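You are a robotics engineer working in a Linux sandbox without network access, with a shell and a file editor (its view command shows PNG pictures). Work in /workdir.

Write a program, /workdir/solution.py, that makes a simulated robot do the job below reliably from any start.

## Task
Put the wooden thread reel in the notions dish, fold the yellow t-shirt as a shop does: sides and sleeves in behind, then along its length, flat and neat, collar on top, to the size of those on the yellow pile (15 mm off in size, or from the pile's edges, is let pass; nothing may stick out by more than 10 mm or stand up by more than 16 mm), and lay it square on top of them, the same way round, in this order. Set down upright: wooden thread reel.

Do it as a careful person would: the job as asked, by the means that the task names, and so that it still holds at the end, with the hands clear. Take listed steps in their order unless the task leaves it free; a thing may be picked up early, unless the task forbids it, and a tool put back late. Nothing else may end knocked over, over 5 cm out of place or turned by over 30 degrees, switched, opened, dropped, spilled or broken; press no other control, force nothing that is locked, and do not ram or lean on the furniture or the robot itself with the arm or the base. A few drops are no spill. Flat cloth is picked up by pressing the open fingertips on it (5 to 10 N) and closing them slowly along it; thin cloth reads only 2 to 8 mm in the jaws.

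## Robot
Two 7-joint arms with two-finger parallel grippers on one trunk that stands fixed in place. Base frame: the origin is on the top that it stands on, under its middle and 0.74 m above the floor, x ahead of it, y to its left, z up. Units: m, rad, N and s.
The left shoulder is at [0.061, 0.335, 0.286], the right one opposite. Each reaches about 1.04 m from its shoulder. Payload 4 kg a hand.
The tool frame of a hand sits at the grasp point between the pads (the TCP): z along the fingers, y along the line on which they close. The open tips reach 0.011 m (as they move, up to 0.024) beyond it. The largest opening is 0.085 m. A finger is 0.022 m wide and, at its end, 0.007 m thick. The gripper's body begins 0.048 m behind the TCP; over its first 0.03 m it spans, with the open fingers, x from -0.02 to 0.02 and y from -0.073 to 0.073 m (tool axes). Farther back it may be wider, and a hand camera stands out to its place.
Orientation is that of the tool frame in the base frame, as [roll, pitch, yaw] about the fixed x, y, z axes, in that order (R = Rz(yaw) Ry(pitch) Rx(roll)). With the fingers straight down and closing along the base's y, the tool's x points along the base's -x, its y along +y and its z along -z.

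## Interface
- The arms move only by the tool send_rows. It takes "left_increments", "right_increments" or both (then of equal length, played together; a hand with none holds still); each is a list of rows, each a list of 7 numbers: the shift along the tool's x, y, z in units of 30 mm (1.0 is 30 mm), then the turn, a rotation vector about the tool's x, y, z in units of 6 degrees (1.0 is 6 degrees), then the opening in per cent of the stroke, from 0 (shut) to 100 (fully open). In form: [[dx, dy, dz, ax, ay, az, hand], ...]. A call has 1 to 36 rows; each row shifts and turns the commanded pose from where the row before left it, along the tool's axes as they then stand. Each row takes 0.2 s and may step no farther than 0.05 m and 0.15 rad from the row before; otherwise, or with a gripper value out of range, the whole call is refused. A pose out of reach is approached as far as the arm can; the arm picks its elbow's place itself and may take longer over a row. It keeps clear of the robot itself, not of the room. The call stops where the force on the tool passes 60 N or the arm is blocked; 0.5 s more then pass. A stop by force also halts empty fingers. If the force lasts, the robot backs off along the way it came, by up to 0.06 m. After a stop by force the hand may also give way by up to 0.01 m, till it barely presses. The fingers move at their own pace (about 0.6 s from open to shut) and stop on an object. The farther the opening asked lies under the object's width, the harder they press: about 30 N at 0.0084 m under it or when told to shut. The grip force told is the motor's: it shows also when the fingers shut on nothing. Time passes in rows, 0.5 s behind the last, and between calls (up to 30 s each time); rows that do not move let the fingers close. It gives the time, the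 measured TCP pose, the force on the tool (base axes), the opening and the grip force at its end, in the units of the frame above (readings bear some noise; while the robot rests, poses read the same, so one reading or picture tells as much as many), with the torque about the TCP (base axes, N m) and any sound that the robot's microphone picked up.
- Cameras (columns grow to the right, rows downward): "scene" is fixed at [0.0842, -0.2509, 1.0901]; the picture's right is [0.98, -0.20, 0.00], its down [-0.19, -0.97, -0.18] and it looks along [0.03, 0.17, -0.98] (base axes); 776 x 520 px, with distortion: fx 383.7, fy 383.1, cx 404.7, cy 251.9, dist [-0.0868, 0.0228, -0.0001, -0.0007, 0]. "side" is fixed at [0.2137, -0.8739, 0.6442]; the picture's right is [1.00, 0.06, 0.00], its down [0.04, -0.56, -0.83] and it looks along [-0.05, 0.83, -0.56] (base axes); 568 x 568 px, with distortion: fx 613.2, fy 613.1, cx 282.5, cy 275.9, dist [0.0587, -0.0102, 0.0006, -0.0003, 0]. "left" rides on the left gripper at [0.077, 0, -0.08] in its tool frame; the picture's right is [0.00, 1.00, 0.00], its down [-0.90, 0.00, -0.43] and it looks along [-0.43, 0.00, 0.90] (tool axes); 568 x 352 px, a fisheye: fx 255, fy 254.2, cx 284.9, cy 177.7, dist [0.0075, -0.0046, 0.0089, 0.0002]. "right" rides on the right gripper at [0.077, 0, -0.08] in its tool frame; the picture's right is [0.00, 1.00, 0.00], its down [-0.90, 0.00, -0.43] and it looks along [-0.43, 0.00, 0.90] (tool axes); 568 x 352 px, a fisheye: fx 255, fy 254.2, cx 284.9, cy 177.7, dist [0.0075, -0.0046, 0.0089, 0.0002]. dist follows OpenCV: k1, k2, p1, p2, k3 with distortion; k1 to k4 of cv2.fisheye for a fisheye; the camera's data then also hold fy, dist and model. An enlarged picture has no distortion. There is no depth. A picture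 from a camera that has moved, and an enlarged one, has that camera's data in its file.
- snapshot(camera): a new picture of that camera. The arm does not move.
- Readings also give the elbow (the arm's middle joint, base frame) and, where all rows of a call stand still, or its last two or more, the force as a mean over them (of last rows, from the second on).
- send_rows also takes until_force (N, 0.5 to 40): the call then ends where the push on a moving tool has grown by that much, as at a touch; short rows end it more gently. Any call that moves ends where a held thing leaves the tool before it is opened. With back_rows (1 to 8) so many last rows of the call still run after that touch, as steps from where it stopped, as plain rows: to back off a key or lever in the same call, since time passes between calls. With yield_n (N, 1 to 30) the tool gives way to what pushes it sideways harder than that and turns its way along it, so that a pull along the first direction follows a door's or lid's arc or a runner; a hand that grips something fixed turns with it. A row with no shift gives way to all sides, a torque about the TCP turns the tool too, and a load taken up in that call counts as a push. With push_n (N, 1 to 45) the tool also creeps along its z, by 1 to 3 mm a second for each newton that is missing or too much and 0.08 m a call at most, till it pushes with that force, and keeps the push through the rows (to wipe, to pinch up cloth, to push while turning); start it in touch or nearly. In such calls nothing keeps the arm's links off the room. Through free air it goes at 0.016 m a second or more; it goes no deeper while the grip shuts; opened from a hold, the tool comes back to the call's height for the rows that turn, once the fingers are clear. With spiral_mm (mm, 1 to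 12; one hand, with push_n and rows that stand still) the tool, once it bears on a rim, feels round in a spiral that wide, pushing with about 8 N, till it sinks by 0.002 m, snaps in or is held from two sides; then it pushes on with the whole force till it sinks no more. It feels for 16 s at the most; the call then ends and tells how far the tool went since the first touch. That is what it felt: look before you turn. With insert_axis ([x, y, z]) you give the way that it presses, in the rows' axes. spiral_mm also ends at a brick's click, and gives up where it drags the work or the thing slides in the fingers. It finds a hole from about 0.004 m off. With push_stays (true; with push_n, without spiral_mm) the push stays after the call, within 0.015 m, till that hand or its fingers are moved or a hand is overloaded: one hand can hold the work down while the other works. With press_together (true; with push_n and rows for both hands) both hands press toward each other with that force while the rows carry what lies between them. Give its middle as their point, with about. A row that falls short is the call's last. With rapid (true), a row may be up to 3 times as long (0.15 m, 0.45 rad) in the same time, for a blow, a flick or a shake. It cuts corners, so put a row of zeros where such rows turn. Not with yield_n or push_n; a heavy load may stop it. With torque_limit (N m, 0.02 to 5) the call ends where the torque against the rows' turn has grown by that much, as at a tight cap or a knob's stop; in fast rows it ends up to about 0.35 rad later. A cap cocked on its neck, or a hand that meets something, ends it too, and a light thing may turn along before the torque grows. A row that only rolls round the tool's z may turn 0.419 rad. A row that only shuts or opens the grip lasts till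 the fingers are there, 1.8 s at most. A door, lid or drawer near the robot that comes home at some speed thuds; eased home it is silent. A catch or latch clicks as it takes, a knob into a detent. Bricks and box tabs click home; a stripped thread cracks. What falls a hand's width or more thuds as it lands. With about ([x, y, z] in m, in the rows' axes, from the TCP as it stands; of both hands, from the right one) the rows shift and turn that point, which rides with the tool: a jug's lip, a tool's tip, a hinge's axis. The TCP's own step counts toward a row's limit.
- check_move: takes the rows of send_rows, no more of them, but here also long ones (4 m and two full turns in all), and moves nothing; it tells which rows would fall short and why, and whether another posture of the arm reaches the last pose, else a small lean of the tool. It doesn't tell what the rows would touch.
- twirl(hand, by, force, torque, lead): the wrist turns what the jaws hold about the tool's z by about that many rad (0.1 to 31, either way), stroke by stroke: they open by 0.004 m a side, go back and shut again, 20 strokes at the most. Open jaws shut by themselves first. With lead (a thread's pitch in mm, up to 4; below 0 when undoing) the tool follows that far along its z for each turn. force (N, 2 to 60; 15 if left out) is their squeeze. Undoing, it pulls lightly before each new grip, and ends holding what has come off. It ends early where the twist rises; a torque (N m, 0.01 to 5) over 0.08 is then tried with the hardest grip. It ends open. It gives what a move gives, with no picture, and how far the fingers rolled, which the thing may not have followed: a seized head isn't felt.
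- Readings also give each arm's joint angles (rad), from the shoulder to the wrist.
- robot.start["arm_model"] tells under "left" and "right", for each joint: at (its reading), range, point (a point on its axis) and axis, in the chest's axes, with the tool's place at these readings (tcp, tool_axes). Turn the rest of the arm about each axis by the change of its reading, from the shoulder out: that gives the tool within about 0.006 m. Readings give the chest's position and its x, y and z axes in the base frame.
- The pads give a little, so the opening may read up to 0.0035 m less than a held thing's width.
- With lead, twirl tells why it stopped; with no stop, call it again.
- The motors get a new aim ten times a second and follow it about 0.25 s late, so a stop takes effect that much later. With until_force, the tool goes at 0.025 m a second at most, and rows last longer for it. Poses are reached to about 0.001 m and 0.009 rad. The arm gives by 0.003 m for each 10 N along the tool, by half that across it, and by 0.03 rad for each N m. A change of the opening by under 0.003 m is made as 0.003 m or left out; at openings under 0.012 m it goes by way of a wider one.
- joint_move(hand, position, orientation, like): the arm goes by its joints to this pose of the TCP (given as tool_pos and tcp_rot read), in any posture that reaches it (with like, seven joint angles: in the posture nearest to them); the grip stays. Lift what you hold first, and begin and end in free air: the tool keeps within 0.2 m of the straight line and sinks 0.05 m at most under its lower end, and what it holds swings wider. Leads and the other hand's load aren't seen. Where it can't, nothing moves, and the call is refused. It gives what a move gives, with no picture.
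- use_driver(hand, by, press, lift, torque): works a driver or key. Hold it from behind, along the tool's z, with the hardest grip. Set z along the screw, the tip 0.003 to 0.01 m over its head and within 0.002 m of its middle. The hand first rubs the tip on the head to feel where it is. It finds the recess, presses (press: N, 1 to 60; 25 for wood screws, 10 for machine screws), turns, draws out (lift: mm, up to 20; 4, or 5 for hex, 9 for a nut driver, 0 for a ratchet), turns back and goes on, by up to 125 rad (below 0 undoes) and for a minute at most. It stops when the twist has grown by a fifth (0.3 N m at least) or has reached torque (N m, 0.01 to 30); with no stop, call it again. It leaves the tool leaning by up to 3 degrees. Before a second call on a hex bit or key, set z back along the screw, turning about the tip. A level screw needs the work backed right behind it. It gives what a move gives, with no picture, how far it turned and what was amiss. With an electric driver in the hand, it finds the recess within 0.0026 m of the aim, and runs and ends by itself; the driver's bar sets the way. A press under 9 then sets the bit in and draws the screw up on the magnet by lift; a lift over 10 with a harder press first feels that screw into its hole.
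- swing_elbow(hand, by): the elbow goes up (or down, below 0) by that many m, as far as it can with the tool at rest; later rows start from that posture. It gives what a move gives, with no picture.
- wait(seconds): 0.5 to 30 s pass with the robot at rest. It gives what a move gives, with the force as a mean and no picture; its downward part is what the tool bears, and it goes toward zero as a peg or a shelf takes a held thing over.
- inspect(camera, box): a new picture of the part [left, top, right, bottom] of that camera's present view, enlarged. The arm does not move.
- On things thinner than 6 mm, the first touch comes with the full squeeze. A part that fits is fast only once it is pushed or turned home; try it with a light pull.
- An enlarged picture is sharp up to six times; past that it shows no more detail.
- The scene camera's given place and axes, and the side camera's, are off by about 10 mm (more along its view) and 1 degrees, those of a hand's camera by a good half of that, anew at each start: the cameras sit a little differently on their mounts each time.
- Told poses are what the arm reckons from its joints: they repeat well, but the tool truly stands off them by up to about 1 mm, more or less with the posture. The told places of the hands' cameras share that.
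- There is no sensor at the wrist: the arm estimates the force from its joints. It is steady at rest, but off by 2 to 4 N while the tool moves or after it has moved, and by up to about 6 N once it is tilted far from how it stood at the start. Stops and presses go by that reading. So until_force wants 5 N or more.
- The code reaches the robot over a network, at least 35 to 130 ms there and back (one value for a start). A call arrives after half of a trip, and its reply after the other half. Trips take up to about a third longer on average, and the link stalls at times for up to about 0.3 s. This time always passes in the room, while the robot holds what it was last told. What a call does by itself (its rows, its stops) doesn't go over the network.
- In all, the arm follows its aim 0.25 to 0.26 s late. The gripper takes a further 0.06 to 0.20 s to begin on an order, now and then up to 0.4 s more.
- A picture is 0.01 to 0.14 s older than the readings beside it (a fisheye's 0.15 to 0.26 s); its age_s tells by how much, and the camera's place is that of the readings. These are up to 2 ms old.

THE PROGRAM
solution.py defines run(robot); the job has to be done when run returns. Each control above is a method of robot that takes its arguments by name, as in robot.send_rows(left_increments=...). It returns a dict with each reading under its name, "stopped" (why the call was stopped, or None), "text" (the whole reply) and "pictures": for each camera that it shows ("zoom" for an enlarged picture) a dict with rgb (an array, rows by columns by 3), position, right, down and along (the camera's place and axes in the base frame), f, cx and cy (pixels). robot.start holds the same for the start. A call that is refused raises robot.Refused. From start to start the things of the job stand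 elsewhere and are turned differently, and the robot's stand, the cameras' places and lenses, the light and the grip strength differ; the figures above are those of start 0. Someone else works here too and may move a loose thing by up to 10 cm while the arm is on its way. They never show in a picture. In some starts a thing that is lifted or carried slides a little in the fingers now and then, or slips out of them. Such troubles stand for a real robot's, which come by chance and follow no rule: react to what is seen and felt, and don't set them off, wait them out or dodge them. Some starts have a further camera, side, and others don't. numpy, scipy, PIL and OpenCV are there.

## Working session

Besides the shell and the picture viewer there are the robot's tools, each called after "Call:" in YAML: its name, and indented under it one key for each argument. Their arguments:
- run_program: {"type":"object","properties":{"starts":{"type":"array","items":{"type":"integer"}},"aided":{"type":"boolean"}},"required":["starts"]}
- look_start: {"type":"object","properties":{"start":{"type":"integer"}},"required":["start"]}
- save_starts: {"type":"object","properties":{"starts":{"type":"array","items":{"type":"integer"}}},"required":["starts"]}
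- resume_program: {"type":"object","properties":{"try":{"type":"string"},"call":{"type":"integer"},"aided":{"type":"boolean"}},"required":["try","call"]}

Start 0 reads:
clock: 0.0
left_tool_pos: [0.5361, 0.0871, 0.265]
left_tcp_rot: [3.142, 0.0, 3.141]
left_force: [0.0, 0.0, 0.0]
left_wrist_torque: [0.0, 0.0, 0.0]
left_finger_gap: 0.0851
left_grasp_force: 0.1
left_joint angles: [0.22, 0.618, -0.471, 1.197, 0.271, 1.388, 2.477]
left_elbow: [0.297, 0.2832, 0.6301]
right_tool_pos: [0.4055, -0.3623, 0.2925]
right_tcp_rot: [3.141, 0.002, -3.14]
right_force: [0.0, 0.0, 0.0]
right_wrist_torque: [0.0, 0.0, 0.0]
right_finger_gap: 0.0851
right_grasp_force: 0.1
right_joint angles: [-2.243, -0.724, -1.307, 1.759, -0.696, 1.599, -2.147]
right_elbow: [0.2288, -0.1021, 0.5972]
chest position: [0.0002, 0.0001, 0.2858]
chest axes: [[1.0, 0.0004, 0.0], [-0.0004, 1.0, 0.0], [0.0, 0.0, 1.0]]
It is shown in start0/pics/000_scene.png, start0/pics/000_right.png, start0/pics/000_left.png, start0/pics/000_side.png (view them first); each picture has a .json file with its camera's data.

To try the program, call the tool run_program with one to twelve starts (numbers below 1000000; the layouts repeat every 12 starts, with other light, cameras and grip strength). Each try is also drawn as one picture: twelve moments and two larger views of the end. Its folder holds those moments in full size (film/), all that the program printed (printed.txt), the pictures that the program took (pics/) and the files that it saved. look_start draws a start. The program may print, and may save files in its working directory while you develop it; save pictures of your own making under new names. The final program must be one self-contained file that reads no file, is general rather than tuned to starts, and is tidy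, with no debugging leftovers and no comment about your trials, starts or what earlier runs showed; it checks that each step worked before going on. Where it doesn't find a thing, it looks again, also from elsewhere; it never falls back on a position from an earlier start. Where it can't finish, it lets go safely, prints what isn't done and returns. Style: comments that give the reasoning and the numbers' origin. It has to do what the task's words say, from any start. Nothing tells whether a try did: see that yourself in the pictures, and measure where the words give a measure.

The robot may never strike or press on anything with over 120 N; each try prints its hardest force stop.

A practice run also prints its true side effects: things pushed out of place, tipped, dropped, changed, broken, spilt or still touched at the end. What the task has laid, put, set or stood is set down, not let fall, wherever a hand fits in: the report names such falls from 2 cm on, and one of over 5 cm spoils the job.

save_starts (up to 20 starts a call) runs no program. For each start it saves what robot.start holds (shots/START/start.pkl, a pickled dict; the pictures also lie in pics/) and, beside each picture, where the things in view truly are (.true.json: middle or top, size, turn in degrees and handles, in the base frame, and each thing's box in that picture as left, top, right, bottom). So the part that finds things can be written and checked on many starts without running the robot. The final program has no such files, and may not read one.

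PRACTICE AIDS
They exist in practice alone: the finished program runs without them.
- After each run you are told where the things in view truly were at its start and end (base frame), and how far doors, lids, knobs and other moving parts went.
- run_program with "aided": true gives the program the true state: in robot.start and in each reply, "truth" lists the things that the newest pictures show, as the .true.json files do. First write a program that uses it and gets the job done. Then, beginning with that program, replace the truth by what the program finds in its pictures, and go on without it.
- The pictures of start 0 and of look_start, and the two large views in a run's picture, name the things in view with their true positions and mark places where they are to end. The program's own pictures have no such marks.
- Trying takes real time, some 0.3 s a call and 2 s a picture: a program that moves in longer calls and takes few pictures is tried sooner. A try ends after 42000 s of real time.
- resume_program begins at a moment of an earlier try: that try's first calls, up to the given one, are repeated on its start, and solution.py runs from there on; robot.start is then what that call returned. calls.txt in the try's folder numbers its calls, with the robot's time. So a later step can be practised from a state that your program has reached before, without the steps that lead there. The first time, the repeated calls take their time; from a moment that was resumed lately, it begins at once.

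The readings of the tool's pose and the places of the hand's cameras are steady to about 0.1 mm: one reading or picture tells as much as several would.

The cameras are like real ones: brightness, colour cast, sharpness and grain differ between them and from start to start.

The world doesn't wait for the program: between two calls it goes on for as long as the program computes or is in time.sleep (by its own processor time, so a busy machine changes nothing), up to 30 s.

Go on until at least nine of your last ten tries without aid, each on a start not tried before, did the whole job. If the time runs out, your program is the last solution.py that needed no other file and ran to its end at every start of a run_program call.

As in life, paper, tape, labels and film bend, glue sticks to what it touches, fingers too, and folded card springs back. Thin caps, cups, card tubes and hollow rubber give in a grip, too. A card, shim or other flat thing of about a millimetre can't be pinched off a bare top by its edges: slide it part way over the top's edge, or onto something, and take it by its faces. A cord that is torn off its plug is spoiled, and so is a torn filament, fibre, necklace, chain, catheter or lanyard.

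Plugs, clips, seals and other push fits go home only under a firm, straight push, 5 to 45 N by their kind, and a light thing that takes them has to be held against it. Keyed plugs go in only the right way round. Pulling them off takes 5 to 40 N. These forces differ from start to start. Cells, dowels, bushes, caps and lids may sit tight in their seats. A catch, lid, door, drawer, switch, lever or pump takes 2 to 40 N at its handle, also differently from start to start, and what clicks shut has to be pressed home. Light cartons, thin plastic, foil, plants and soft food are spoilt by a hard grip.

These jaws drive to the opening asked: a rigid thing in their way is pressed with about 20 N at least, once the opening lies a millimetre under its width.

```bash
cd /workdir; ls -laR . | head -60; cat start0/pics/*.json; nproc; free -g; python3 -V; pip list 2>/dev/null
```

```text
.:
total 16
drwxr-xr-x  4 agent agent 4096 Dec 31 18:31 .
drwxr-xr-x 22 root  root  4096 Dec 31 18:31 ..
drwxr-xr-x  2 agent agent 4096 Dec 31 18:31 pics
drwxr-xr-x  3 agent agent 4096 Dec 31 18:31 start0

./pics:
total 8
drwxr-xr-x 2 agent agent 4096 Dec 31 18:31 .
drwxr-xr-x 4 agent agent 4096 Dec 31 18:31 ..

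./start0:
total 12
drwxr-xr-x 3 agent agent 4096 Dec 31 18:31 .
drwxr-xr-x 4 agent agent 4096 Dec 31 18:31 ..
drwxr-xr-x 2 agent agent 4096 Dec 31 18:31 pics

./start0/pics:
total 1528
drwxr-xr-x 2 agent agent   4096 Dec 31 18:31 .
drwxr-xr-x 3 agent agent   4096 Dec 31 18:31 ..
-rw-r--r-- 1 agent agent    269 Jan  1  1970 000_left.json
-rw-r--r-- 1 agent agent 287214 Jan  1  1970 000_left.png
-rw-r--r-- 1 agent agent    273 Jan  1  1970 000_right.json
-rw-r--r-- 1 agent agent 292367 Jan  1  1970 000_right.png
-rw-r--r-- 1 agent agent    279 Jan  1  1970 000_scene.json
-rw-r--r-- 1 agent agent 528371 Jan  1  1970 000_scene.png
-rw-r--r-- 1 agent agent    274 Jan  1  1970 000_side.json
-rw-r--r-- 1 agent agent 422167 Jan  1  1970 000_side.png
{"position": [0.4585, 0.0871, 0.3457], "right": [-0.0007, 1.0, -0.0004], "down": [0.9028, 0.0008, 0.43], "along": [0.43, -0.0001, -0.9028], "f": 255.0, "cx": 284.9, "cy": 177.7, "fy": 254.2, "dist": [0.0075, -0.0046, 0.0089, 0.0002], "model": "fisheye", "age_s": 0.174}{"position": [0.3282, -0.3637, 0.3724], "right": [-0.0013, 1.0, -0.0005], "down": [0.9021, 0.0015, 0.4314], "along": [0.4314, 0.0001, -0.9021], "f": 255.0, "cx": 284.9, "cy": 177.7, "fy": 254.2, "dist": [0.0075, -0.0046, 0.0089, 0.0002], "model": "fisheye", "age_s": 0.221}{"position": [0.0842, -0.2509, 1.0901], "right": [0.9807, -0.1954, 0.0], "down": [-0.1923, -0.9652, -0.1775], "along": [0.0347, 0.1741, -0.9841], "f": 383.7, "cx": 404.7, "cy": 251.9, "fy": 383.1, "dist": [-0.0868, 0.0228, -0.0001, -0.0007, 0], "model": "radial", "age_s": 0.035}{"position": [0.2137, -0.8739, 0.6442], "right": [0.998, 0.0637, 0.0], "down": [0.0358, -0.561, -0.827], "along": [-0.0527, 0.8253, -0.5622], "f": 613.2, "cx": 282.5, "cy": 275.9, "fy": 613.1, "dist": [0.0587, -0.0102, 0.0006, -0.0003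, 0], "model": "radial", "age_s": 0.035}2
               total        used        free      shared  buff/cache   available
Mem:               3           0           3           0           0           3
Swap:              0           0           0
Python 3.13.15
```

View /workdir/start0/pics/000_scene.png

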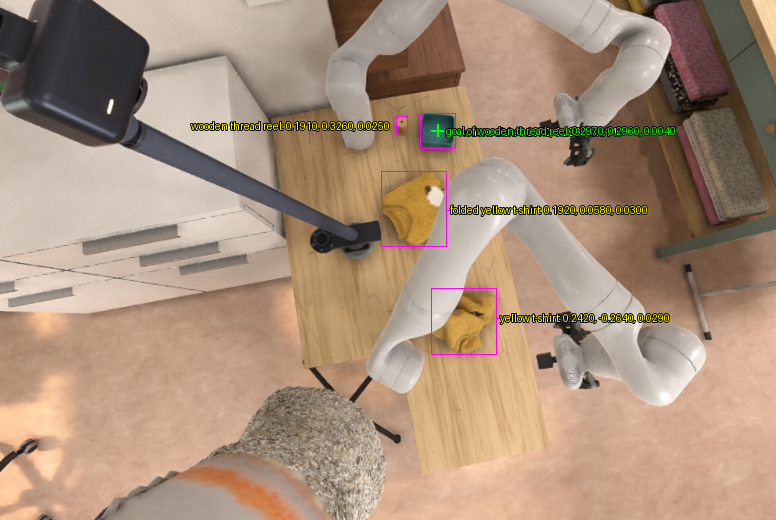

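View /workdir/start0/pics/000_side.png

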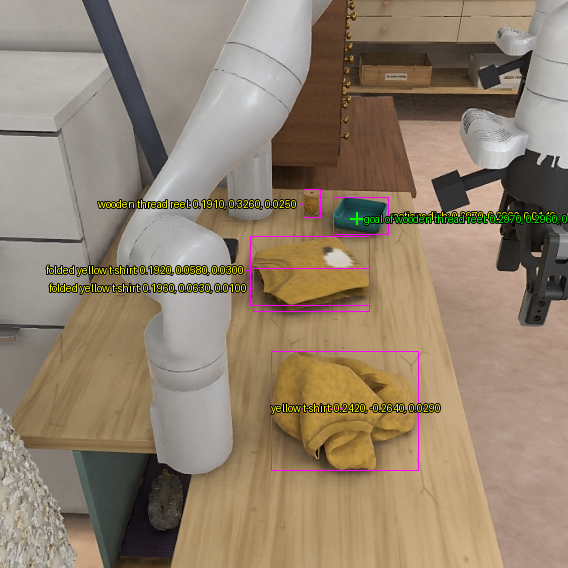

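View /workdir/start0/pics/000_left.png

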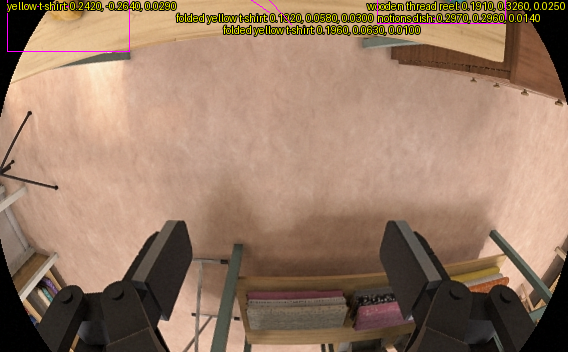

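View /workdir/start0/pics/000_right.png

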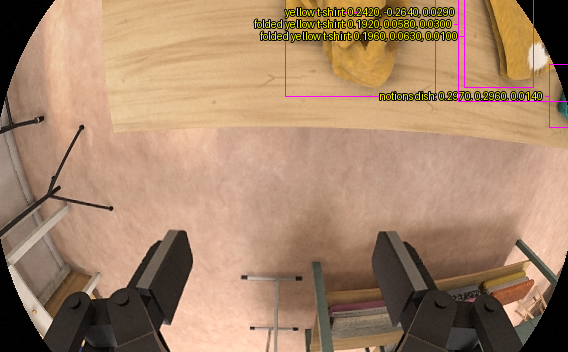

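Call:
save_starts:
  starts: [0,1,2,3,4,5,6,7,8,9,10,11]

```text
shots/0: start.pkl, pics/000_scene.true.json, pics/000_right.true.json, pics/000_left.true.json, pics/000_side.true.json
shots/1: start.pkl, pics/000_scene.true.json, pics/000_right.true.json, pics/000_left.true.json, pics/000_side.true.json
shots/2: start.pkl, pics/000_scene.true.json, pics/000_right.true.json, pics/000_left.true.json, pics/000_side.true.json
shots/3: start.pkl, pics/000_scene.true.json, pics/000_right.true.json, pics/000_left.true.json, pics/000_side.true.json
shots/4: start.pkl, pics/000_scene.true.json, pics/000_right.true.json, pics/000_left.true.json, pics/000_side.true.json
shots/5: start.pkl, pics/000_scene.true.json, pics/000_right.true.json, pics/000_left.true.json, pics/000_side.true.json
shots/6: start.pkl, pics/000_scene.true.json, pics/000_right.true.json, pics/000_left.true.json, pics/000_side.true.json
shots/7: start.pkl, pics/000_scene.true.json, pics/000_right.true.json, pics/000_left.true.json, pics/000_side.true.json
shots/8: start.pkl, pics/000_scene.true.json, pics/000_right.true.json, pics/000_left.true.json, pics/000_side.true.json
shots/9: start.pkl, pics/000_scene.true.json, pics/000_right.true.json, pics/000_left.true.json, pics/000_side.true.json
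shots/10: start.pkl, pics/000_scene.true.json, pics/000_right.true.json, pics/000_left.true.json, pics/000_side.true.json
shots/11: start.pkl, pics/000_scene.true.json, pics/000_right.true.json, pics/000_left.true.json, pics/000_side.true.json
```

```bash
cd /workdir; ls shots/0 shots/0/pics; cat shots/0/pics/000_scene.true.json; python3 -c "
import pickle
d=pickle.load(open('shots/0/start.pkl','rb'))
for k,v in d.items():
    if k=='pictures':
        for c,p in v.items(): print(c,{a:(b.shape if hasattr(b,'shape') and a=='rgb' else b) for a,b in p.items()})
    else: print(k,':',v)
"; python3 -c "
import numpy,scipy,cv2,PIL;print(numpy.__version__,scipy.__version__,cv2.__version__,PIL.__version__)"; python3 -c "import mujoco"; python3 -c "import matplotlib"; which gcc g++ cc clang
```

```text
shots/0:
pics
start.pkl

shots/0/pics:
000_left.json
000_left.png
000_left.true.json
000_right.json
000_right.png
000_right.true.json
000_scene.json
000_scene.png
000_scene.true.json
000_side.json
000_side.png
000_side.true.json
{"time_s": 0.0, "things": [{"name": "wooden thread reel", "centre": [0.191, 0.326, 0.025], "size": [0.036, 0.036, 0.05], "yaw": 66.0, "tilt": 0, "foot_top_z": [0.0, 0.05], "box": [396, 116, 407, 135]}, {"name": "notions dish", "top": [0.297, 0.296, 0.004], "size": [0.088, 0.088], "yaw": 75.0}, {"name": "yellow t-shirt", "centre": [0.242, -0.264, 0.029], "corners": [[0.155, -0.287, 0.017], [0.288, -0.353, 0.003], [0.354, -0.226, 0.005], [0.207, -0.186, 0.009]], "top_z": 0.093, "own_corners": [[0.301, -0.241, 0.002], [0.281, -0.305, 0.002], [0.249, -0.35, 0.004], [0.218, -0.237, 0.001]], "lies_open": 0.22, "neck": [0.234, -0.325, 0.027], "box": [431, 288, 496, 354]}, {"name": "notions dish", "centre": [0.297, 0.296, 0.014], "size": [0.1, 0.1, 0.028], "yaw":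 75.0, "tilt": 0, "foot_top_z": [0.0, 0.028], "box": [420, 113, 455, 148]}, {"name": "folded yellow t-shirt", "centre": [0.192, 0.058, 0.03], "size": [0.18, 0.199, 0.02], "yaw": 111.0, "tilt": 0, "foot_top_z": [0.02, 0.041], "box": [381, 171, 446, 246]}, {"name": "folded yellow t-shirt", "centre": [0.196, 0.063, 0.01], "size": [0.18, 0.199, 0.02], "yaw": 109.0, "tilt": 0, "foot_top_z": [-0.002, 0.022]}]}stopped : None
text : clock: 0.0
left_tool_pos: [0.5361, 0.0871, 0.265]
left_tcp_rot: [3.142, 0.0, 3.141]
left_force: [0.0, 0.0, 0.0]
left_wrist_torque: [0.0, 0.0, 0.0]
left_finger_gap: 0.0851
left_grasp_force: 0.1
left_joint angles: [0.22, 0.618, -0.471, 1.197, 0.271, 1.388, 2.477]
left_elbow: [0.297, 0.2832, 0.6301]
right_tool_pos: [0.4055, -0.3623, 0.2925]
right_tcp_rot: [3.141, 0.002, -3.14]
right_force: [0.0, 0.0, 0.0]
right_wrist_torque: [0.0, 0.0, 0.0]
right_finger_gap: 0.0851
right_grasp_force: 0.1
right_joint angles: [-2.243, -0.724, -1.307, 1.759, -0.696, 1.599, -2.147]
right_elbow: [0.2288, -0.1021, 0.5972]
chest position: [0.0002, 0.0001, 0.2858]
chest axes: [[1.0, 0.0004, 0.0], [-0.0004, 1.0, 0.0], [0.0, 0.0, 1.0]]
clock : 0.0
left_tool_pos : [0.5361, 0.0871, 0.265]
left_tcp_rot : [3.142, 0.0, 3.141]
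left_force : [0.0, 0.0, 0.0]
left_wrist_torque : [0.0, 0.0, 0.0]
left_finger_gap : 0.0851
left_grasp_force : 0.1
left_joint angles : [0.22, 0.618, -0.471, 1.197, 0.271, 1.388, 2.477]
left_elbow : [0.297, 0.2832, 0.6301]
right_tool_pos : [0.4055, -0.3623, 0.2925]
right_tcp_rot : [3.141, 0.002, -3.14]
right_force : [0.0, 0.0, 0.0]
right_wrist_torque : [0.0, 0.0, 0.0]
right_finger_gap : 0.0851
right_grasp_force : 0.1
right_joint angles : [-2.243, -0.724, -1.307, 1.759, -0.696, 1.599, -2.147]
right_elbow : [0.2288, -0.1021, 0.5972]
chest position : [0.0002, 0.0001, 0.2858]
chest axes : [[1.0, 0.0004, 0.0], [-0.0004, 1.0, 0.0], [0.0, 0.0, 1.0]]
scene {'position': array([ 0.0842, -0.2509,  1.0901]), 'right': array([ 0.9807, -0.1954,  0.    ]), 'down': array([-0.1923, -0.9652, -0.1775]), 'along': array([ 0.0347,  0.1741, -0.9841]), 'f': 383.7, 'cx': 404.7, 'cy': 251.9, 'fy': 383.1, 'dist': array([-0.0868,  0.0228, -0.0001, -0.0007,  0.    ]), 'model': 'radial', 'age_s': 0.035, 'rgb': (520, 776, 3)}
right {'position': array([ 0.3282, -0.3637,  0.3724]), 'right': array([-1.3e-03,  1.0e+00, -5.0e-04]), 'down': array([0.9021, 0.0015, 0.4314]), 'along': array([ 4.314e-01,  1.000e-04, -9.021e-01]), 'f': 255.0, 'cx': 284.9, 'cy': 177.7, 'fy': 254.2, 'dist': array([ 0.0075, -0.0046,  0.0089,  0.0002]), 'model': 'fisheye', 'age_s': 0.221, 'rgb': (352, 568, 3)}
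left {'position': array([0.4585, 0.0871, 0.3457]), 'right': array([-7.e-04,  1.e+00, -4.e-04]), 'down': array([9.028e-01, 8.000e-04, 4.300e-01]), 'along': array([ 4.300e-01, -1.000e-04, -9.028e-01]), 'f': 255.0, 'cx': 284.9, 'cy': 177.7, 'fy': 254.2, 'dist': array([ 0.0075, -0.0046,  0.0089,  0.0002]), 'model': 'fisheye', 'age_s': 0.174, 'rgb': (352, 568, 3)}
side {'position': array([ 0.2137, -0.8739,  0.6442]), 'right': array([0.998 , 0.0637, 0.    ]), 'down': array([ 0.0358, -0.561 , -0.827 ]), 'along': array([-0.0527,  0.8253, -0.5622]), 'f': 613.2, 'cx': 282.5, 'cy': 275.9, 'fy': 613.1, 'dist': array([ 0.0587, -0.0102,  0.0006, -0.0003,  0.    ]), 'model': 'radial', 'age_s': 0.035, 'rgb': (568, 568, 3)}
arm_model : {'left': {'at': [0.22078, 0.61785, -0.47124, 1.19677, 0.27035, 1.38684, 2.47627], 'range': [[-3.05433, 3.05433], [-2.19911, 2.19911], [-3.05433, 3.05433], [0.03491, 2.53073], [-3.05433, 3.05433], [-2.04204, 2.04204], [-3.05433, 3.05433]], 'point': [[0.06, 0.33, -0.1283], [0.0612, 0.3352, 0.0], [0.1815, 0.3148, 0.1715], [0.2969, 0.2831, 0.3447], [0.4546, 0.1516, 0.3083], [0.5364, 0.0872, 0.2889], [0.5363, 0.087, 0.1215]], 'axis': [[0.0, 0.0, -1.0], [0.2189, 0.9757, 0.0], [0.5652, -0.1268, 0.8151], [0.5561, 0.7884, -0.2629], [0.7737, -0.6066, -0.1827], [0.617, 0.787, -0.0003], [-0.0001, -0.0003, -1.0]], 'slides': [False, False, False, False, False, False, False], 'tcp': [0.5363, 0.087, -0.0206], 'tool_axes': [[-1.0, -0.0005, 0.0001], [-0.0005, 1.0, -0.0003], [-0.0001, -0.0003, -1.0]]}, 'right': {'at': [-2.24275, -0.72484, -1.30725, 1.75894, -0.69604, 1.59907, -2.14745], 'range': [[-3.05433, 3.05433], [-2.19911, 2.19911], [-3.05433, 3.05433], [0.03491, 2.53073], [-3.05433, 3.05433], [-2.04204, 2.04204], [-3.05433, 3.05433]], 'point': [[0.06, -0.33, -0.1283],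 [0.0558, -0.3267, 0.0], [0.1376, -0.2135, 0.1575], [0.2286, -0.1018, 0.311], [0.3466, -0.2737, 0.313], [0.4045, -0.3623, 0.3162], [0.4049, -0.3623, 0.1487]], 'axis': [[0.0, 0.0, 1.0], [0.7827, -0.6224, 0.0], [-0.4127, -0.5189, -0.7486], [0.6537, 0.4036, -0.6401], [-0.5459, 0.8373, -0.0296], [0.8377, 0.5462, 0.001], [-0.0015, 0.0005, 1.0]], 'slides': [False, False, False, False, False, False, False], 'tcp': [0.4051, -0.3624, 0.0067], 'tool_axes': [[-1.0, -0.0011, -0.0015], [-0.0011, 1.0, -0.0005], [0.0015, -0.0005, -1.0]]}}
2.3.5 1.16.1 4.12.0 12.3.0Traceback (most recent call last):
  File "<string>", line 1, in <module>
    import matplotlib
ModuleNotFoundError: No module named 'matplotlib'
which: no gcc in (/usr/local/sbin:/usr/local/bin:/usr/sbin:/usr/bin:/sbin:/bin)
which: no g++ in (/usr/local/sbin:/usr/local/bin:/usr/sbin:/usr/bin:/sbin:/bin)
which: no cc in (/usr/local/sbin:/usr/local/bin:/usr/sbin:/usr/bin:/sbin:/bin)
which: no clang in (/usr/local/sbin:/usr/local/bin:/usr/sbin:/usr/bin:/sbin:/bin)
```

```bash
cd /workdir; python3 -c "import mujoco; print(mujoco.__version__)"; python3 - <<'E'
import importlib.metadata as m
print(sorted((d.metadata['Name'],d.version) for d in m.distributions()))
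import json,pickle,numpy as np,cv2
ims=[]
for s in range(12):
    d=pickle.load(open(f'shots/{s}/start.pkl','rb'))
    print('==',s,list(d['pictures']),d['pictures']['scene']['position'],d['pictures']['scene']['f'],d['pictures']['scene']['rgb'].shape,d['left_tool_pos'],d['right_tool_pos'],d['chest position'],d['arm_model']['left']['point'][1])
    seen=set()
    for c in d['pictures']:
        for t in json.load(open(f'shots/{s}/pics/000_{c}.true.json'))['things']:
            t.pop('box',None)
            k=json.dumps(t)
            if k not in seen:
                seen.add(k);print('  ',k)
    ims.append(cv2.resize(d['pictures']['scene']['rgb'][:,:,::-1],(776,520)))
for k in range(3):
    cv2.imwrite(f'pics/m{k}.png',np.vstack([np.hstack(ims[4*k:4*k+2]),np.hstack(ims[4*k+2:4*k+4])]))
E
```

```text
3.10.0
[('PyOpenGL', '3.1.10'), ('absl-py', '2.2.2'), ('etils', '1.12.0'), ('fsspec', '2024.12.0'), ('glfw', '2.10.0'), ('importlib_resources', '6.4.4'), ('mujoco', '3.10.0'), ('numpy', '2.3.5'), ('opencv-python-headless', '4.12.0.88'), ('pillow', '12.3.0'), ('scipy', '1.16.1'), ('typing_extensions', '4.15.0'), ('zipp', '3.21.0')]
== 0 ['scene', 'right', 'left', 'side'] [ 0.0842 -0.2509  1.0901] 383.7 (520, 776, 3) [0.5361, 0.0871, 0.265] [0.4055, -0.3623, 0.2925] [0.0002, 0.0001, 0.2858] [0.0612, 0.3352, 0.0]
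   {"name": "wooden thread reel", "centre": [0.191, 0.326, 0.025], "size": [0.036, 0.036, 0.05], "yaw": 66.0, "tilt": 0, "foot_top_z": [0.0, 0.05]}
   {"name": "notions dish", "top": [0.297, 0.296, 0.004], "size": [0.088, 0.088], "yaw": 75.0}
   {"name": "yellow t-shirt", "centre": [0.242, -0.264, 0.029], "corners": [[0.155, -0.287, 0.017], [0.288, -0.353, 0.003], [0.354, -0.226, 0.005], [0.207, -0.186, 0.009]], "top_z": 0.093, "own_corners": [[0.301, -0.241, 0.002], [0.281, -0.305, 0.002], [0.249, -0.35, 0.004], [0.218, -0.237, 0.001]], "lies_open": 0.22, "neck": [0.234, -0.325, 0.027]}
   {"name": "notions dish", "centre": [0.297, 0.296, 0.014], "size": [0.1, 0.1, 0.028], "yaw": 75.0, "tilt": 0, "foot_top_z": [0.0, 0.028]}
   {"name": "folded yellow t-shirt", "centre": [0.192, 0.058, 0.03], "size": [0.18, 0.199, 0.02], "yaw": 111.0, "tilt": 0, "foot_top_z": [0.02, 0.041]}
   {"name": "folded yellow t-shirt", "centre": [0.196, 0.063, 0.01], "size": [0.18, 0.199, 0.02], "yaw": 109.0, "tilt": 0, "foot_top_z": [-0.002, 0.022]}
== 1 ['scene', 'right', 'left', 'side'] [ 0.0066 -0.0904  1.0738] 384.1 (520, 776, 3) [0.4368, 0.5863, 0.2677] [0.3743, 0.0388, 0.2842] [0.0, 0.0001, 0.2858] [0.0584, 0.3351, 0.0]
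   {"name": "wooden thread reel", "centre": [0.17, 0.37, 0.025], "size": [0.036, 0.036, 0.05], "yaw": 100.0, "tilt": 0, "foot_top_z": [0.0, 0.05]}
   {"name": "notions dish", "top": [0.285, 0.368, 0.004], "size": [0.088, 0.088], "yaw": 99.0}
   {"name": "yellow t-shirt", "centre": [0.216, -0.143, 0.029], "corners": [[0.132, -0.177, 0.017], [0.273, -0.225, 0.003], [0.323, -0.09, 0.005], [0.171, -0.07, 0.009]], "top_z": 0.093, "own_corners": [[0.271, -0.112, 0.002], [0.26, -0.178, 0.002], [0.234, -0.227, 0.004], [0.189, -0.119, 0.001]], "lies_open": 0.22, "neck": [0.216, -0.204, 0.027]}
   {"name": "red thread drawer", "centre": [0.195, 0.6, 0.262], "handles": [[0.272, 0.6, 0.256]], "moves": "slides", "axis": [1.0, 0.0, 0.0], "now": 0.0, "shut_open": [0.0, 0.129]}
   {"name": "red bobbins drawer", "centre": [0.195, 0.6, 0.354], "handles": [[0.272, 0.6, 0.348]], "moves": "slides", "axis": [1.0, 0.0, 0.0], "now": 0.0, "shut_open": [0.0, 0.129]}
   {"name": "red beads drawer", "centre": [0.195, 0.6, 0.17], "handles": [[0.272, 0.6, 0.164]], "moves": "slides", "axis": [1.0, 0.0, 0.0], "now": 0.0, "shut_open": [0.0, 0.129]}
   {"name": "pink thread drawer", "centre": [0.195, 0.715, 0.262], "handles": [[0.272, 0.715, 0.256]], "moves": "slides", "axis": [1.0, 0.0, 0.0], "now": 0.0, "shut_open": [0.0, 0.129]}
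   {"name": "pink bobbins drawer", "centre": [0.195, 0.715, 0.354], "handles": [[0.272, 0.715, 0.348]], "moves": "slides", "axis": [1.0, 0.0, 0.0], "now": 0.0, "shut_open": [0.0, 0.129]}
   {"name": "pink beads drawer", "centre": [0.195, 0.715, 0.17], "handles": [[0.272, 0.715, 0.164]], "moves": "slides", "axis": [1.0, 0.0, 0.0], "now": 0.0, "shut_open": [0.0, 0.129]}
   {"name": "folded yellow t-shirt", "centre": [0.228, 0.125, 0.03], "size": [0.18, 0.199, 0.02], "yaw": 73.0, "tilt": 0, "foot_top_z": [0.02, 0.041]}
   {"name": "red buttons drawer", "centre": [0.195, 0.6, 0.078], "handles": [[0.272, 0.6, 0.072]], "moves": "slides", "axis": [1.0, 0.0, 0.0], "now": 0.0, "shut_open": [0.0, 0.129]}
   {"name": "folded yellow t-shirt", "centre": [0.238, 0.131, 0.01], "size": [0.18, 0.199, 0.02], "yaw": 71.0, "tilt": 0, "foot_top_z": [-0.002, 0.022]}
   {"name": "pink buttons drawer", "centre": [0.195, 0.715, 0.078], "handles": [[0.272, 0.715, 0.072]], "moves": "slides", "axis": [1.0, 0.0, 0.0], "now": 0.0, "shut_open": [0.0, 0.129]}
   {"name": "notions dish", "centre": [0.285, 0.368, 0.014], "size": [0.1, 0.1, 0.028], "yaw": 99.0, "tilt": 0, "foot_top_z": [0.0, 0.028]}
== 2 ['scene', 'right', 'left', 'side'] [-0.0952 -0.2541  1.4488] 605.6 (520, 776, 3) [0.5412, 0.0492, 0.3033] [0.4371, -0.3926, 0.3657] [-0.0001, 0.0001, 0.2859] [0.0619, 0.335, 0.0]
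   {"name": "wooden thread reel", "centre": [0.176, 0.341, 0.025], "size": [0.036, 0.036, 0.05], "yaw": 52.0, "tilt": 0, "foot_top_z": [0.0, 0.05]}
   {"name": "notions dish", "top": [0.313, 0.347, 0.004], "size": [0.088, 0.088], "yaw": 57.0}
   {"name": "yellow t-shirt", "centre": [0.192, -0.18, 0.029], "corners": [[0.11, -0.216, 0.017], [0.252, -0.261, 0.003], [0.298, -0.126, 0.005], [0.147, -0.108, 0.009]], "top_z": 0.093, "own_corners": [[0.248, -0.148, 0.002], [0.237, -0.214, 0.002], [0.212, -0.264, 0.004], [0.165, -0.157, 0.001]], "lies_open": 0.21, "neck": [0.194, -0.242, 0.027]}
   {"name": "folded yellow t-shirt", "centre": [0.218, 0.117, 0.03], "size": [0.18, 0.199, 0.02], "yaw": 105.0, "tilt": 0, "foot_top_z": [0.02, 0.041]}
   {"name": "folded yellow t-shirt", "centre": [0.222, 0.121, 0.01], "size": [0.18, 0.199, 0.02], "yaw": 102.0, "tilt": 0, "foot_top_z": [-0.002, 0.022]}
== 3 ['scene', 'right', 'left', 'side'] [ 0.1152 -0.2031  1.1145] 388.0 (520, 776, 3) [0.4474, 0.1074, 0.2599] [0.404, -0.364, 0.3258] [-0.0, -0.0001, 0.2858] [0.0609, 0.3353, 0.0]
   {"name": "wooden thread reel", "centre": [0.192, 0.322, 0.025], "size": [0.036, 0.036, 0.05], "yaw": 50.0, "tilt": 0, "foot_top_z": [0.0, 0.05]}
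   {"name": "notions dish", "top": [0.296, 0.346, 0.004], "size": [0.088, 0.088], "yaw": 110.0}
   {"name": "yellow t-shirt", "centre": [0.266, -0.247, 0.029], "corners": [[0.177, -0.26, 0.017], [0.302, -0.341, 0.003], [0.382, -0.222, 0.005], [0.241, -0.165, 0.009]], "top_z": 0.093, "own_corners": [[0.327, -0.231, 0.002], [0.3, -0.292, 0.002], [0.263, -0.333, 0.004], [0.245, -0.217, 0.001]], "lies_open": 0.21, "neck": [0.251, -0.307, 0.027]}
   {"name": "folded yellow t-shirt", "centre": [0.19, 0.102, 0.03], "size": [0.18, 0.199, 0.02], "yaw": 72.0, "tilt": 0, "foot_top_z": [0.02, 0.041]}
   {"name": "folded yellow t-shirt", "centre": [0.201, 0.108, 0.01], "size": [0.18, 0.199, 0.02], "yaw": 69.0, "tilt": 0, "foot_top_z": [-0.002, 0.022]}
   {"name": "notions dish", "centre": [0.296, 0.346, 0.014], "size": [0.1, 0.1, 0.028], "yaw": 110.0, "tilt": 0, "foot_top_z": [0.0, 0.028]}
== 4 ['scene', 'right', 'left', 'side'] [-0.0095 -0.004   1.1168] 466.6 (520, 776, 3) [0.451, 0.0903, 0.2857] [0.3558, -0.2911, 0.3531] [0.0, 0.0, 0.2857] [0.0614, 0.3352, 0.0]
   {"name": "wooden thread reel", "centre": [0.171, 0.362, 0.025], "size": [0.036, 0.036, 0.05], "yaw": 81.0, "tilt": 0, "foot_top_z": [0.0, 0.05]}
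   {"name": "notions dish", "top": [0.338, 0.361, 0.004], "size": [0.088, 0.088], "yaw": 90.0}
   {"name": "yellow t-shirt", "centre": [0.244, -0.195, 0.029], "corners": [[0.159, -0.227, 0.017], [0.299, -0.28, 0.003], [0.352, -0.146, 0.005], [0.202, -0.121, 0.009]], "top_z": 0.093, "own_corners": [[0.301, -0.166, 0.002], [0.287, -0.232, 0.002], [0.26, -0.28, 0.004], [0.217, -0.171, 0.001]], "lies_open": 0.21, "neck": [0.242, -0.257, 0.027]}
   {"name": "folded yellow t-shirt", "centre": [0.228, 0.122, 0.03], "size": [0.18, 0.199, 0.02], "yaw": 98.0, "tilt": 0, "foot_top_z": [0.02, 0.041]}
   {"name": "folded yellow t-shirt", "centre": [0.233, 0.126, 0.01], "size": [0.18, 0.199, 0.02], "yaw": 96.0, "tilt": 0, "foot_top_z": [-0.002, 0.022]}
   {"name": "notions dish", "centre": [0.338, 0.361, 0.014], "size": [0.1, 0.1, 0.028], "yaw": 90.0, "tilt": 0, "foot_top_z": [0.0, 0.028]}
== 5 ['scene', 'right', 'left', 'side'] [ 0.0222 -0.0249  1.1074] 452.6 (520, 776, 3) [0.5391, 0.0663, 0.2942] [0.4386, -0.3216, 0.2971] [0.0001, 0.0001, 0.2858] [0.0616, 0.3351, 0.0]
   {"name": "wooden thread reel", "centre": [0.151, 0.303, 0.025], "size": [0.036, 0.036, 0.05], "yaw": 88.0, "tilt": 0, "foot_top_z": [0.0, 0.05]}
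   {"name": "notions dish", "top": [0.296, 0.332, 0.004], "size": [0.088, 0.088], "yaw": 80.0}
   {"name": "yellow t-shirt", "centre": [0.213, -0.28, 0.029], "corners": [[0.13, -0.315, 0.017], [0.271, -0.362, 0.003], [0.319, -0.227, 0.005], [0.168, -0.207, 0.009]], "top_z": 0.093, "own_corners": [[0.268, -0.249, 0.002], [0.257, -0.315, 0.002], [0.232, -0.364, 0.004], [0.185, -0.256, 0.001]], "lies_open": 0.21, "neck": [0.213, -0.342, 0.027]}
   {"name": "folded yellow t-shirt", "centre": [0.186, 0.117, 0.03], "size": [0.18, 0.199, 0.02], "yaw": 85.0, "tilt": 0, "foot_top_z": [0.02, 0.041]}
== 6 ['scene', 'right', 'left', 'side'] [0.1427 0.0223 1.1238] 360.9 (520, 776, 3) [0.4454, 0.1148, 0.3359] [0.3698, -0.2737, 0.3643] [-0.0001, -0.0, 0.2858] [0.0608, 0.3353, 0.0]
   {"name": "wooden thread reel", "centre": [0.192, 0.351, 0.025], "size": [0.036, 0.036, 0.05], "yaw": 67.0, "tilt": 0, "foot_top_z": [0.0, 0.05]}
   {"name": "notions dish", "top": [0.301, 0.334, 0.004], "size": [0.088, 0.088], "yaw": 78.0}
   {"name": "yellow t-shirt", "centre": [0.229, -0.22, 0.029], "corners": [[0.146, -0.255, 0.017], [0.287, -0.302, 0.003], [0.335, -0.166, 0.005], [0.184, -0.147, 0.009]], "top_z": 0.093, "own_corners": [[0.284, -0.189, 0.002], [0.273, -0.255, 0.002], [0.248, -0.304, 0.004], [0.201, -0.196, 0.001]], "lies_open": 0.21, "neck": [0.229, -0.282, 0.027]}
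   {"name": "folded yellow t-shirt", "centre": [0.228, 0.133, 0.03], "size": [0.18, 0.199, 0.02], "yaw": 84.0, "tilt": 0, "foot_top_z": [0.02, 0.041]}
   {"name": "folded yellow t-shirt", "centre": [0.235, 0.14, 0.01], "size": [0.18, 0.199, 0.02], "yaw": 81.0, "tilt": 0, "foot_top_z": [-0.002, 0.022]}
   {"name": "notions dish", "centre": [0.301, 0.334, 0.014], "size": [0.1, 0.1, 0.028], "yaw": 78.0, "tilt": 0, "foot_top_z": [0.0, 0.028]}
== 7 ['scene', 'right', 'left', 'side'] [ 0.0297 -0.2309  1.0874] 406.4 (520, 776, 3) [0.4555, 0.0655, 0.3691] [0.4966, -0.3925, 0.3275] [-0.0, 0.0, 0.2858] [0.0623, 0.3349, 0.0]
   {"name": "wooden thread reel", "centre": [0.154, 0.346, 0.025], "size": [0.036, 0.036, 0.05], "yaw": 106.0, "tilt": 0, "foot_top_z": [0.0, 0.05]}
   {"name": "notions dish", "top": [0.332, 0.311, 0.004], "size": [0.088, 0.088], "yaw": 111.0}
   {"name": "yellow t-shirt", "centre": [0.264, -0.218, 0.029], "corners": [[0.173, -0.217, 0.017], [0.284, -0.317, 0.003], [0.382, -0.212, 0.005], [0.251, -0.134, 0.009]], "top_z": 0.093, "own_corners": [[0.327, -0.212, 0.002], [0.29, -0.268, 0.002], [0.247, -0.303, 0.004], [0.248, -0.186, 0.001]], "lies_open": 0.22, "neck": [0.239, -0.275, 0.027]}
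   {"name": "folded yellow t-shirt", "centre": [0.201, 0.101, 0.03], "size": [0.18, 0.199, 0.02], "yaw": 97.0, "tilt": 0, "foot_top_z": [0.02, 0.041]}
   {"name": "folded yellow t-shirt", "centre": [0.205, 0.106, 0.01], "size": [0.18, 0.199, 0.02], "yaw": 94.0, "tilt": 0, "foot_top_z": [-0.002, 0.022]}
== 8 ['scene', 'right', 'left', 'side'] [ 0.1005 -0.2633  1.127 ] 383.0 (520, 776, 3) [0.5398, 0.0635, 0.2942] [0.3506, -0.2979, 0.3497] [-0.0002, 0.0, 0.2857] [0.0615, 0.3351, 0.0]
   {"name": "wooden thread reel", "centre": [0.185, 0.371, 0.025], "size": [0.036, 0.036, 0.05], "yaw": 68.0, "tilt": 0, "foot_top_z": [0.0, 0.05]}
   {"name": "notions dish", "top": [0.291, 0.344, 0.004], "size": [0.088, 0.088], "yaw": 158.0}
   {"name": "yellow t-shirt", "centre": [0.169, -0.186, 0.029], "corners": [[0.095, -0.237, 0.017], [0.243, -0.255, 0.003], [0.263, -0.113, 0.005], [0.111, -0.124, 0.009]], "top_z": 0.093, "own_corners": [[0.218, -0.145, 0.002], [0.22, -0.212, 0.002], [0.204, -0.265, 0.004], [0.138, -0.169, 0.001]], "lies_open": 0.22, "neck": [0.182, -0.247, 0.027]}
   {"name": "folded yellow t-shirt", "centre": [0.246, 0.087, 0.03], "size": [0.18, 0.199, 0.02], "yaw": 92.0, "tilt": 0, "foot_top_z": [0.02, 0.041]}
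   {"name": "folded yellow t-shirt", "centre": [0.25, 0.094, 0.01], "size": [0.18, 0.199, 0.02], "yaw": 89.0, "tilt": 0, "foot_top_z": [-0.002, 0.022]}
== 9 ['scene', 'right', 'left', 'side'] [ 0.3964 -0.2467  1.1243] 575.4 (520, 776, 3) [0.5411, 0.0488, 0.3136] [0.4668, -0.348, 0.2907] [0.0, 0.0001, 0.2858] [0.0619, 0.335, 0.0]
   {"name": "wooden thread reel", "centre": [0.174, 0.385, 0.025], "size": [0.036, 0.036, 0.05], "yaw": 64.0, "tilt": 0, "foot_top_z": [0.0, 0.05]}
   {"name": "notions dish", "top": [0.284, 0.309, 0.004], "size": [0.088, 0.088], "yaw": 98.0}
   {"name": "yellow t-shirt", "centre": [0.271, -0.165, 0.029], "corners": [[0.18, -0.164, 0.017], [0.291, -0.264, 0.003], [0.389, -0.16, 0.005], [0.259, -0.081, 0.009]], "top_z": 0.093, "own_corners": [[0.334, -0.159, 0.002], [0.297, -0.215, 0.002], [0.254, -0.25, 0.004], [0.255, -0.133, 0.001]], "lies_open": 0.21, "neck": [0.246, -0.222, 0.027]}
   {"name": "folded yellow t-shirt", "centre": [0.214, 0.108, 0.03], "size": [0.18, 0.199, 0.02], "yaw": 67.0, "tilt": 0, "foot_top_z": [0.02, 0.041]}
   {"name": "folded yellow t-shirt", "centre": [0.227, 0.113, 0.01], "size": [0.18, 0.199, 0.02], "yaw": 64.0, "tilt": 0, "foot_top_z": [-0.002, 0.022]}
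== 10 ['scene', 'right', 'left', 'side'] [-0.0757 -0.0317  1.0122] 597.2 (520, 776, 3) [0.4262, 0.458, 0.2692] [0.3752, 0.0204, 0.2884] [0.0001, 0.0002, 0.2858] [0.0607, 0.3353, 0.0]
   {"name": "wooden thread reel", "centre": [0.17, 0.323, 0.025], "size": [0.036, 0.036, 0.05], "yaw": 118.0, "tilt": 0, "foot_top_z": [0.0, 0.05]}
   {"name": "notions dish", "top": [0.3, 0.355, 0.004], "size": [0.088, 0.088], "yaw": 111.0}
   {"name": "yellow t-shirt", "centre": [0.236, -0.138, 0.029], "corners": [[0.147, -0.151, 0.017], [0.271, -0.232, 0.003], [0.352, -0.113, 0.005], [0.211, -0.056, 0.009]], "top_z": 0.093, "own_corners": [[0.297, -0.122, 0.002], [0.27, -0.183, 0.002], [0.233, -0.224, 0.004], [0.215, -0.108, 0.001]], "lies_open": 0.22, "neck": [0.221, -0.198, 0.027]}
   {"name": "red thread drawer", "centre": [0.195, 0.6, 0.262], "handles": [[0.271, 0.6, 0.256]], "moves": "slides", "axis": [1.0, 0.0, 0.0], "now": 0.0, "shut_open": [0.0, 0.129]}
   {"name": "red bobbins drawer", "centre": [0.195, 0.6, 0.354], "handles": [[0.271, 0.6, 0.348]], "moves": "slides", "axis": [1.0, 0.0, 0.0], "now": 0.0, "shut_open": [0.0, 0.129]}
   {"name": "red beads drawer", "centre": [0.195, 0.6, 0.17], "handles": [[0.271, 0.6, 0.164]], "moves": "slides", "axis": [1.0, 0.0, 0.0], "now": 0.0, "shut_open": [0.0, 0.129]}
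   {"name": "folded yellow t-shirt", "centre": [0.232, 0.095, 0.03], "size": [0.18, 0.199, 0.02], "yaw": 61.0, "tilt": 0, "foot_top_z": [0.02, 0.041]}
   {"name": "notions dish", "centre": [0.3, 0.355, 0.014], "size": [0.1, 0.1, 0.028], "yaw": 111.0, "tilt": 0, "foot_top_z": [0.0, 0.028]}
   {"name": "folded yellow t-shirt", "centre": [0.246, 0.097, 0.01], "size": [0.18, 0.199, 0.02], "yaw": 58.0, "tilt": 0, "foot_top_z": [-0.002, 0.022]}
   {"name": "red buttons drawer", "centre": [0.195, 0.6, 0.078], "handles": [[0.271, 0.6, 0.072]], "moves": "slides", "axis": [1.0, 0.0, 0.0], "now": 0.0, "shut_open": [0.0, 0.129]}
   {"name": "pink beads drawer", "centre": [0.195, 0.715, 0.17], "handles": [[0.271, 0.715, 0.164]], "moves": "slides", "axis": [1.0, 0.0, 0.0], "now": 0.0, "shut_open": [0.0, 0.129]}
   {"name": "pink buttons drawer", "centre": [0.195, 0.715, 0.078], "handles": [[0.271, 0.715, 0.072]], "moves": "slides", "axis": [1.0, 0.0, 0.0], "now": 0.0, "shut_open": [0.0, 0.129]}
== 11 ['scene', 'right', 'left', 'side'] [-0.0899  0.0739  1.0717] 479.4 (520, 776, 3) [0.4571, 0.0471, 0.3687] [0.3697, -0.2738, 0.3628] [-0.0001, -0.0002, 0.2858] [0.063, 0.3344, 0.0]
   {"name": "wooden thread reel", "centre": [0.207, 0.329, 0.025], "size": [0.036, 0.036, 0.05], "yaw": 113.0, "tilt": 0, "foot_top_z": [0.0, 0.05]}
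   {"name": "notions dish", "top": [0.319, 0.324, 0.004], "size": [0.088, 0.088], "yaw": 121.0}
   {"name": "yellow t-shirt", "centre": [0.238, -0.216, 0.029], "corners": [[0.149, -0.231, 0.017], [0.275, -0.309, 0.003], [0.354, -0.189, 0.005], [0.211, -0.135, 0.009]], "top_z": 0.093, "own_corners": [[0.299, -0.199, 0.002], [0.273, -0.26, 0.002], [0.236, -0.302, 0.004], [0.217, -0.187, 0.001]], "lies_open": 0.21, "neck": [0.224, -0.276, 0.027]}
   {"name": "folded yellow t-shirt", "centre": [0.237, 0.067, 0.03], "size": [0.18, 0.199, 0.02], "yaw": 62.0, "tilt": 0, "foot_top_z": [0.02, 0.041]}
   {"name": "folded yellow t-shirt", "centre": [0.251, 0.069, 0.01], "size": [0.18, 0.199, 0.02], "yaw": 59.0, "tilt": 0, "foot_top_z": [-0.002, 0.022]}
```

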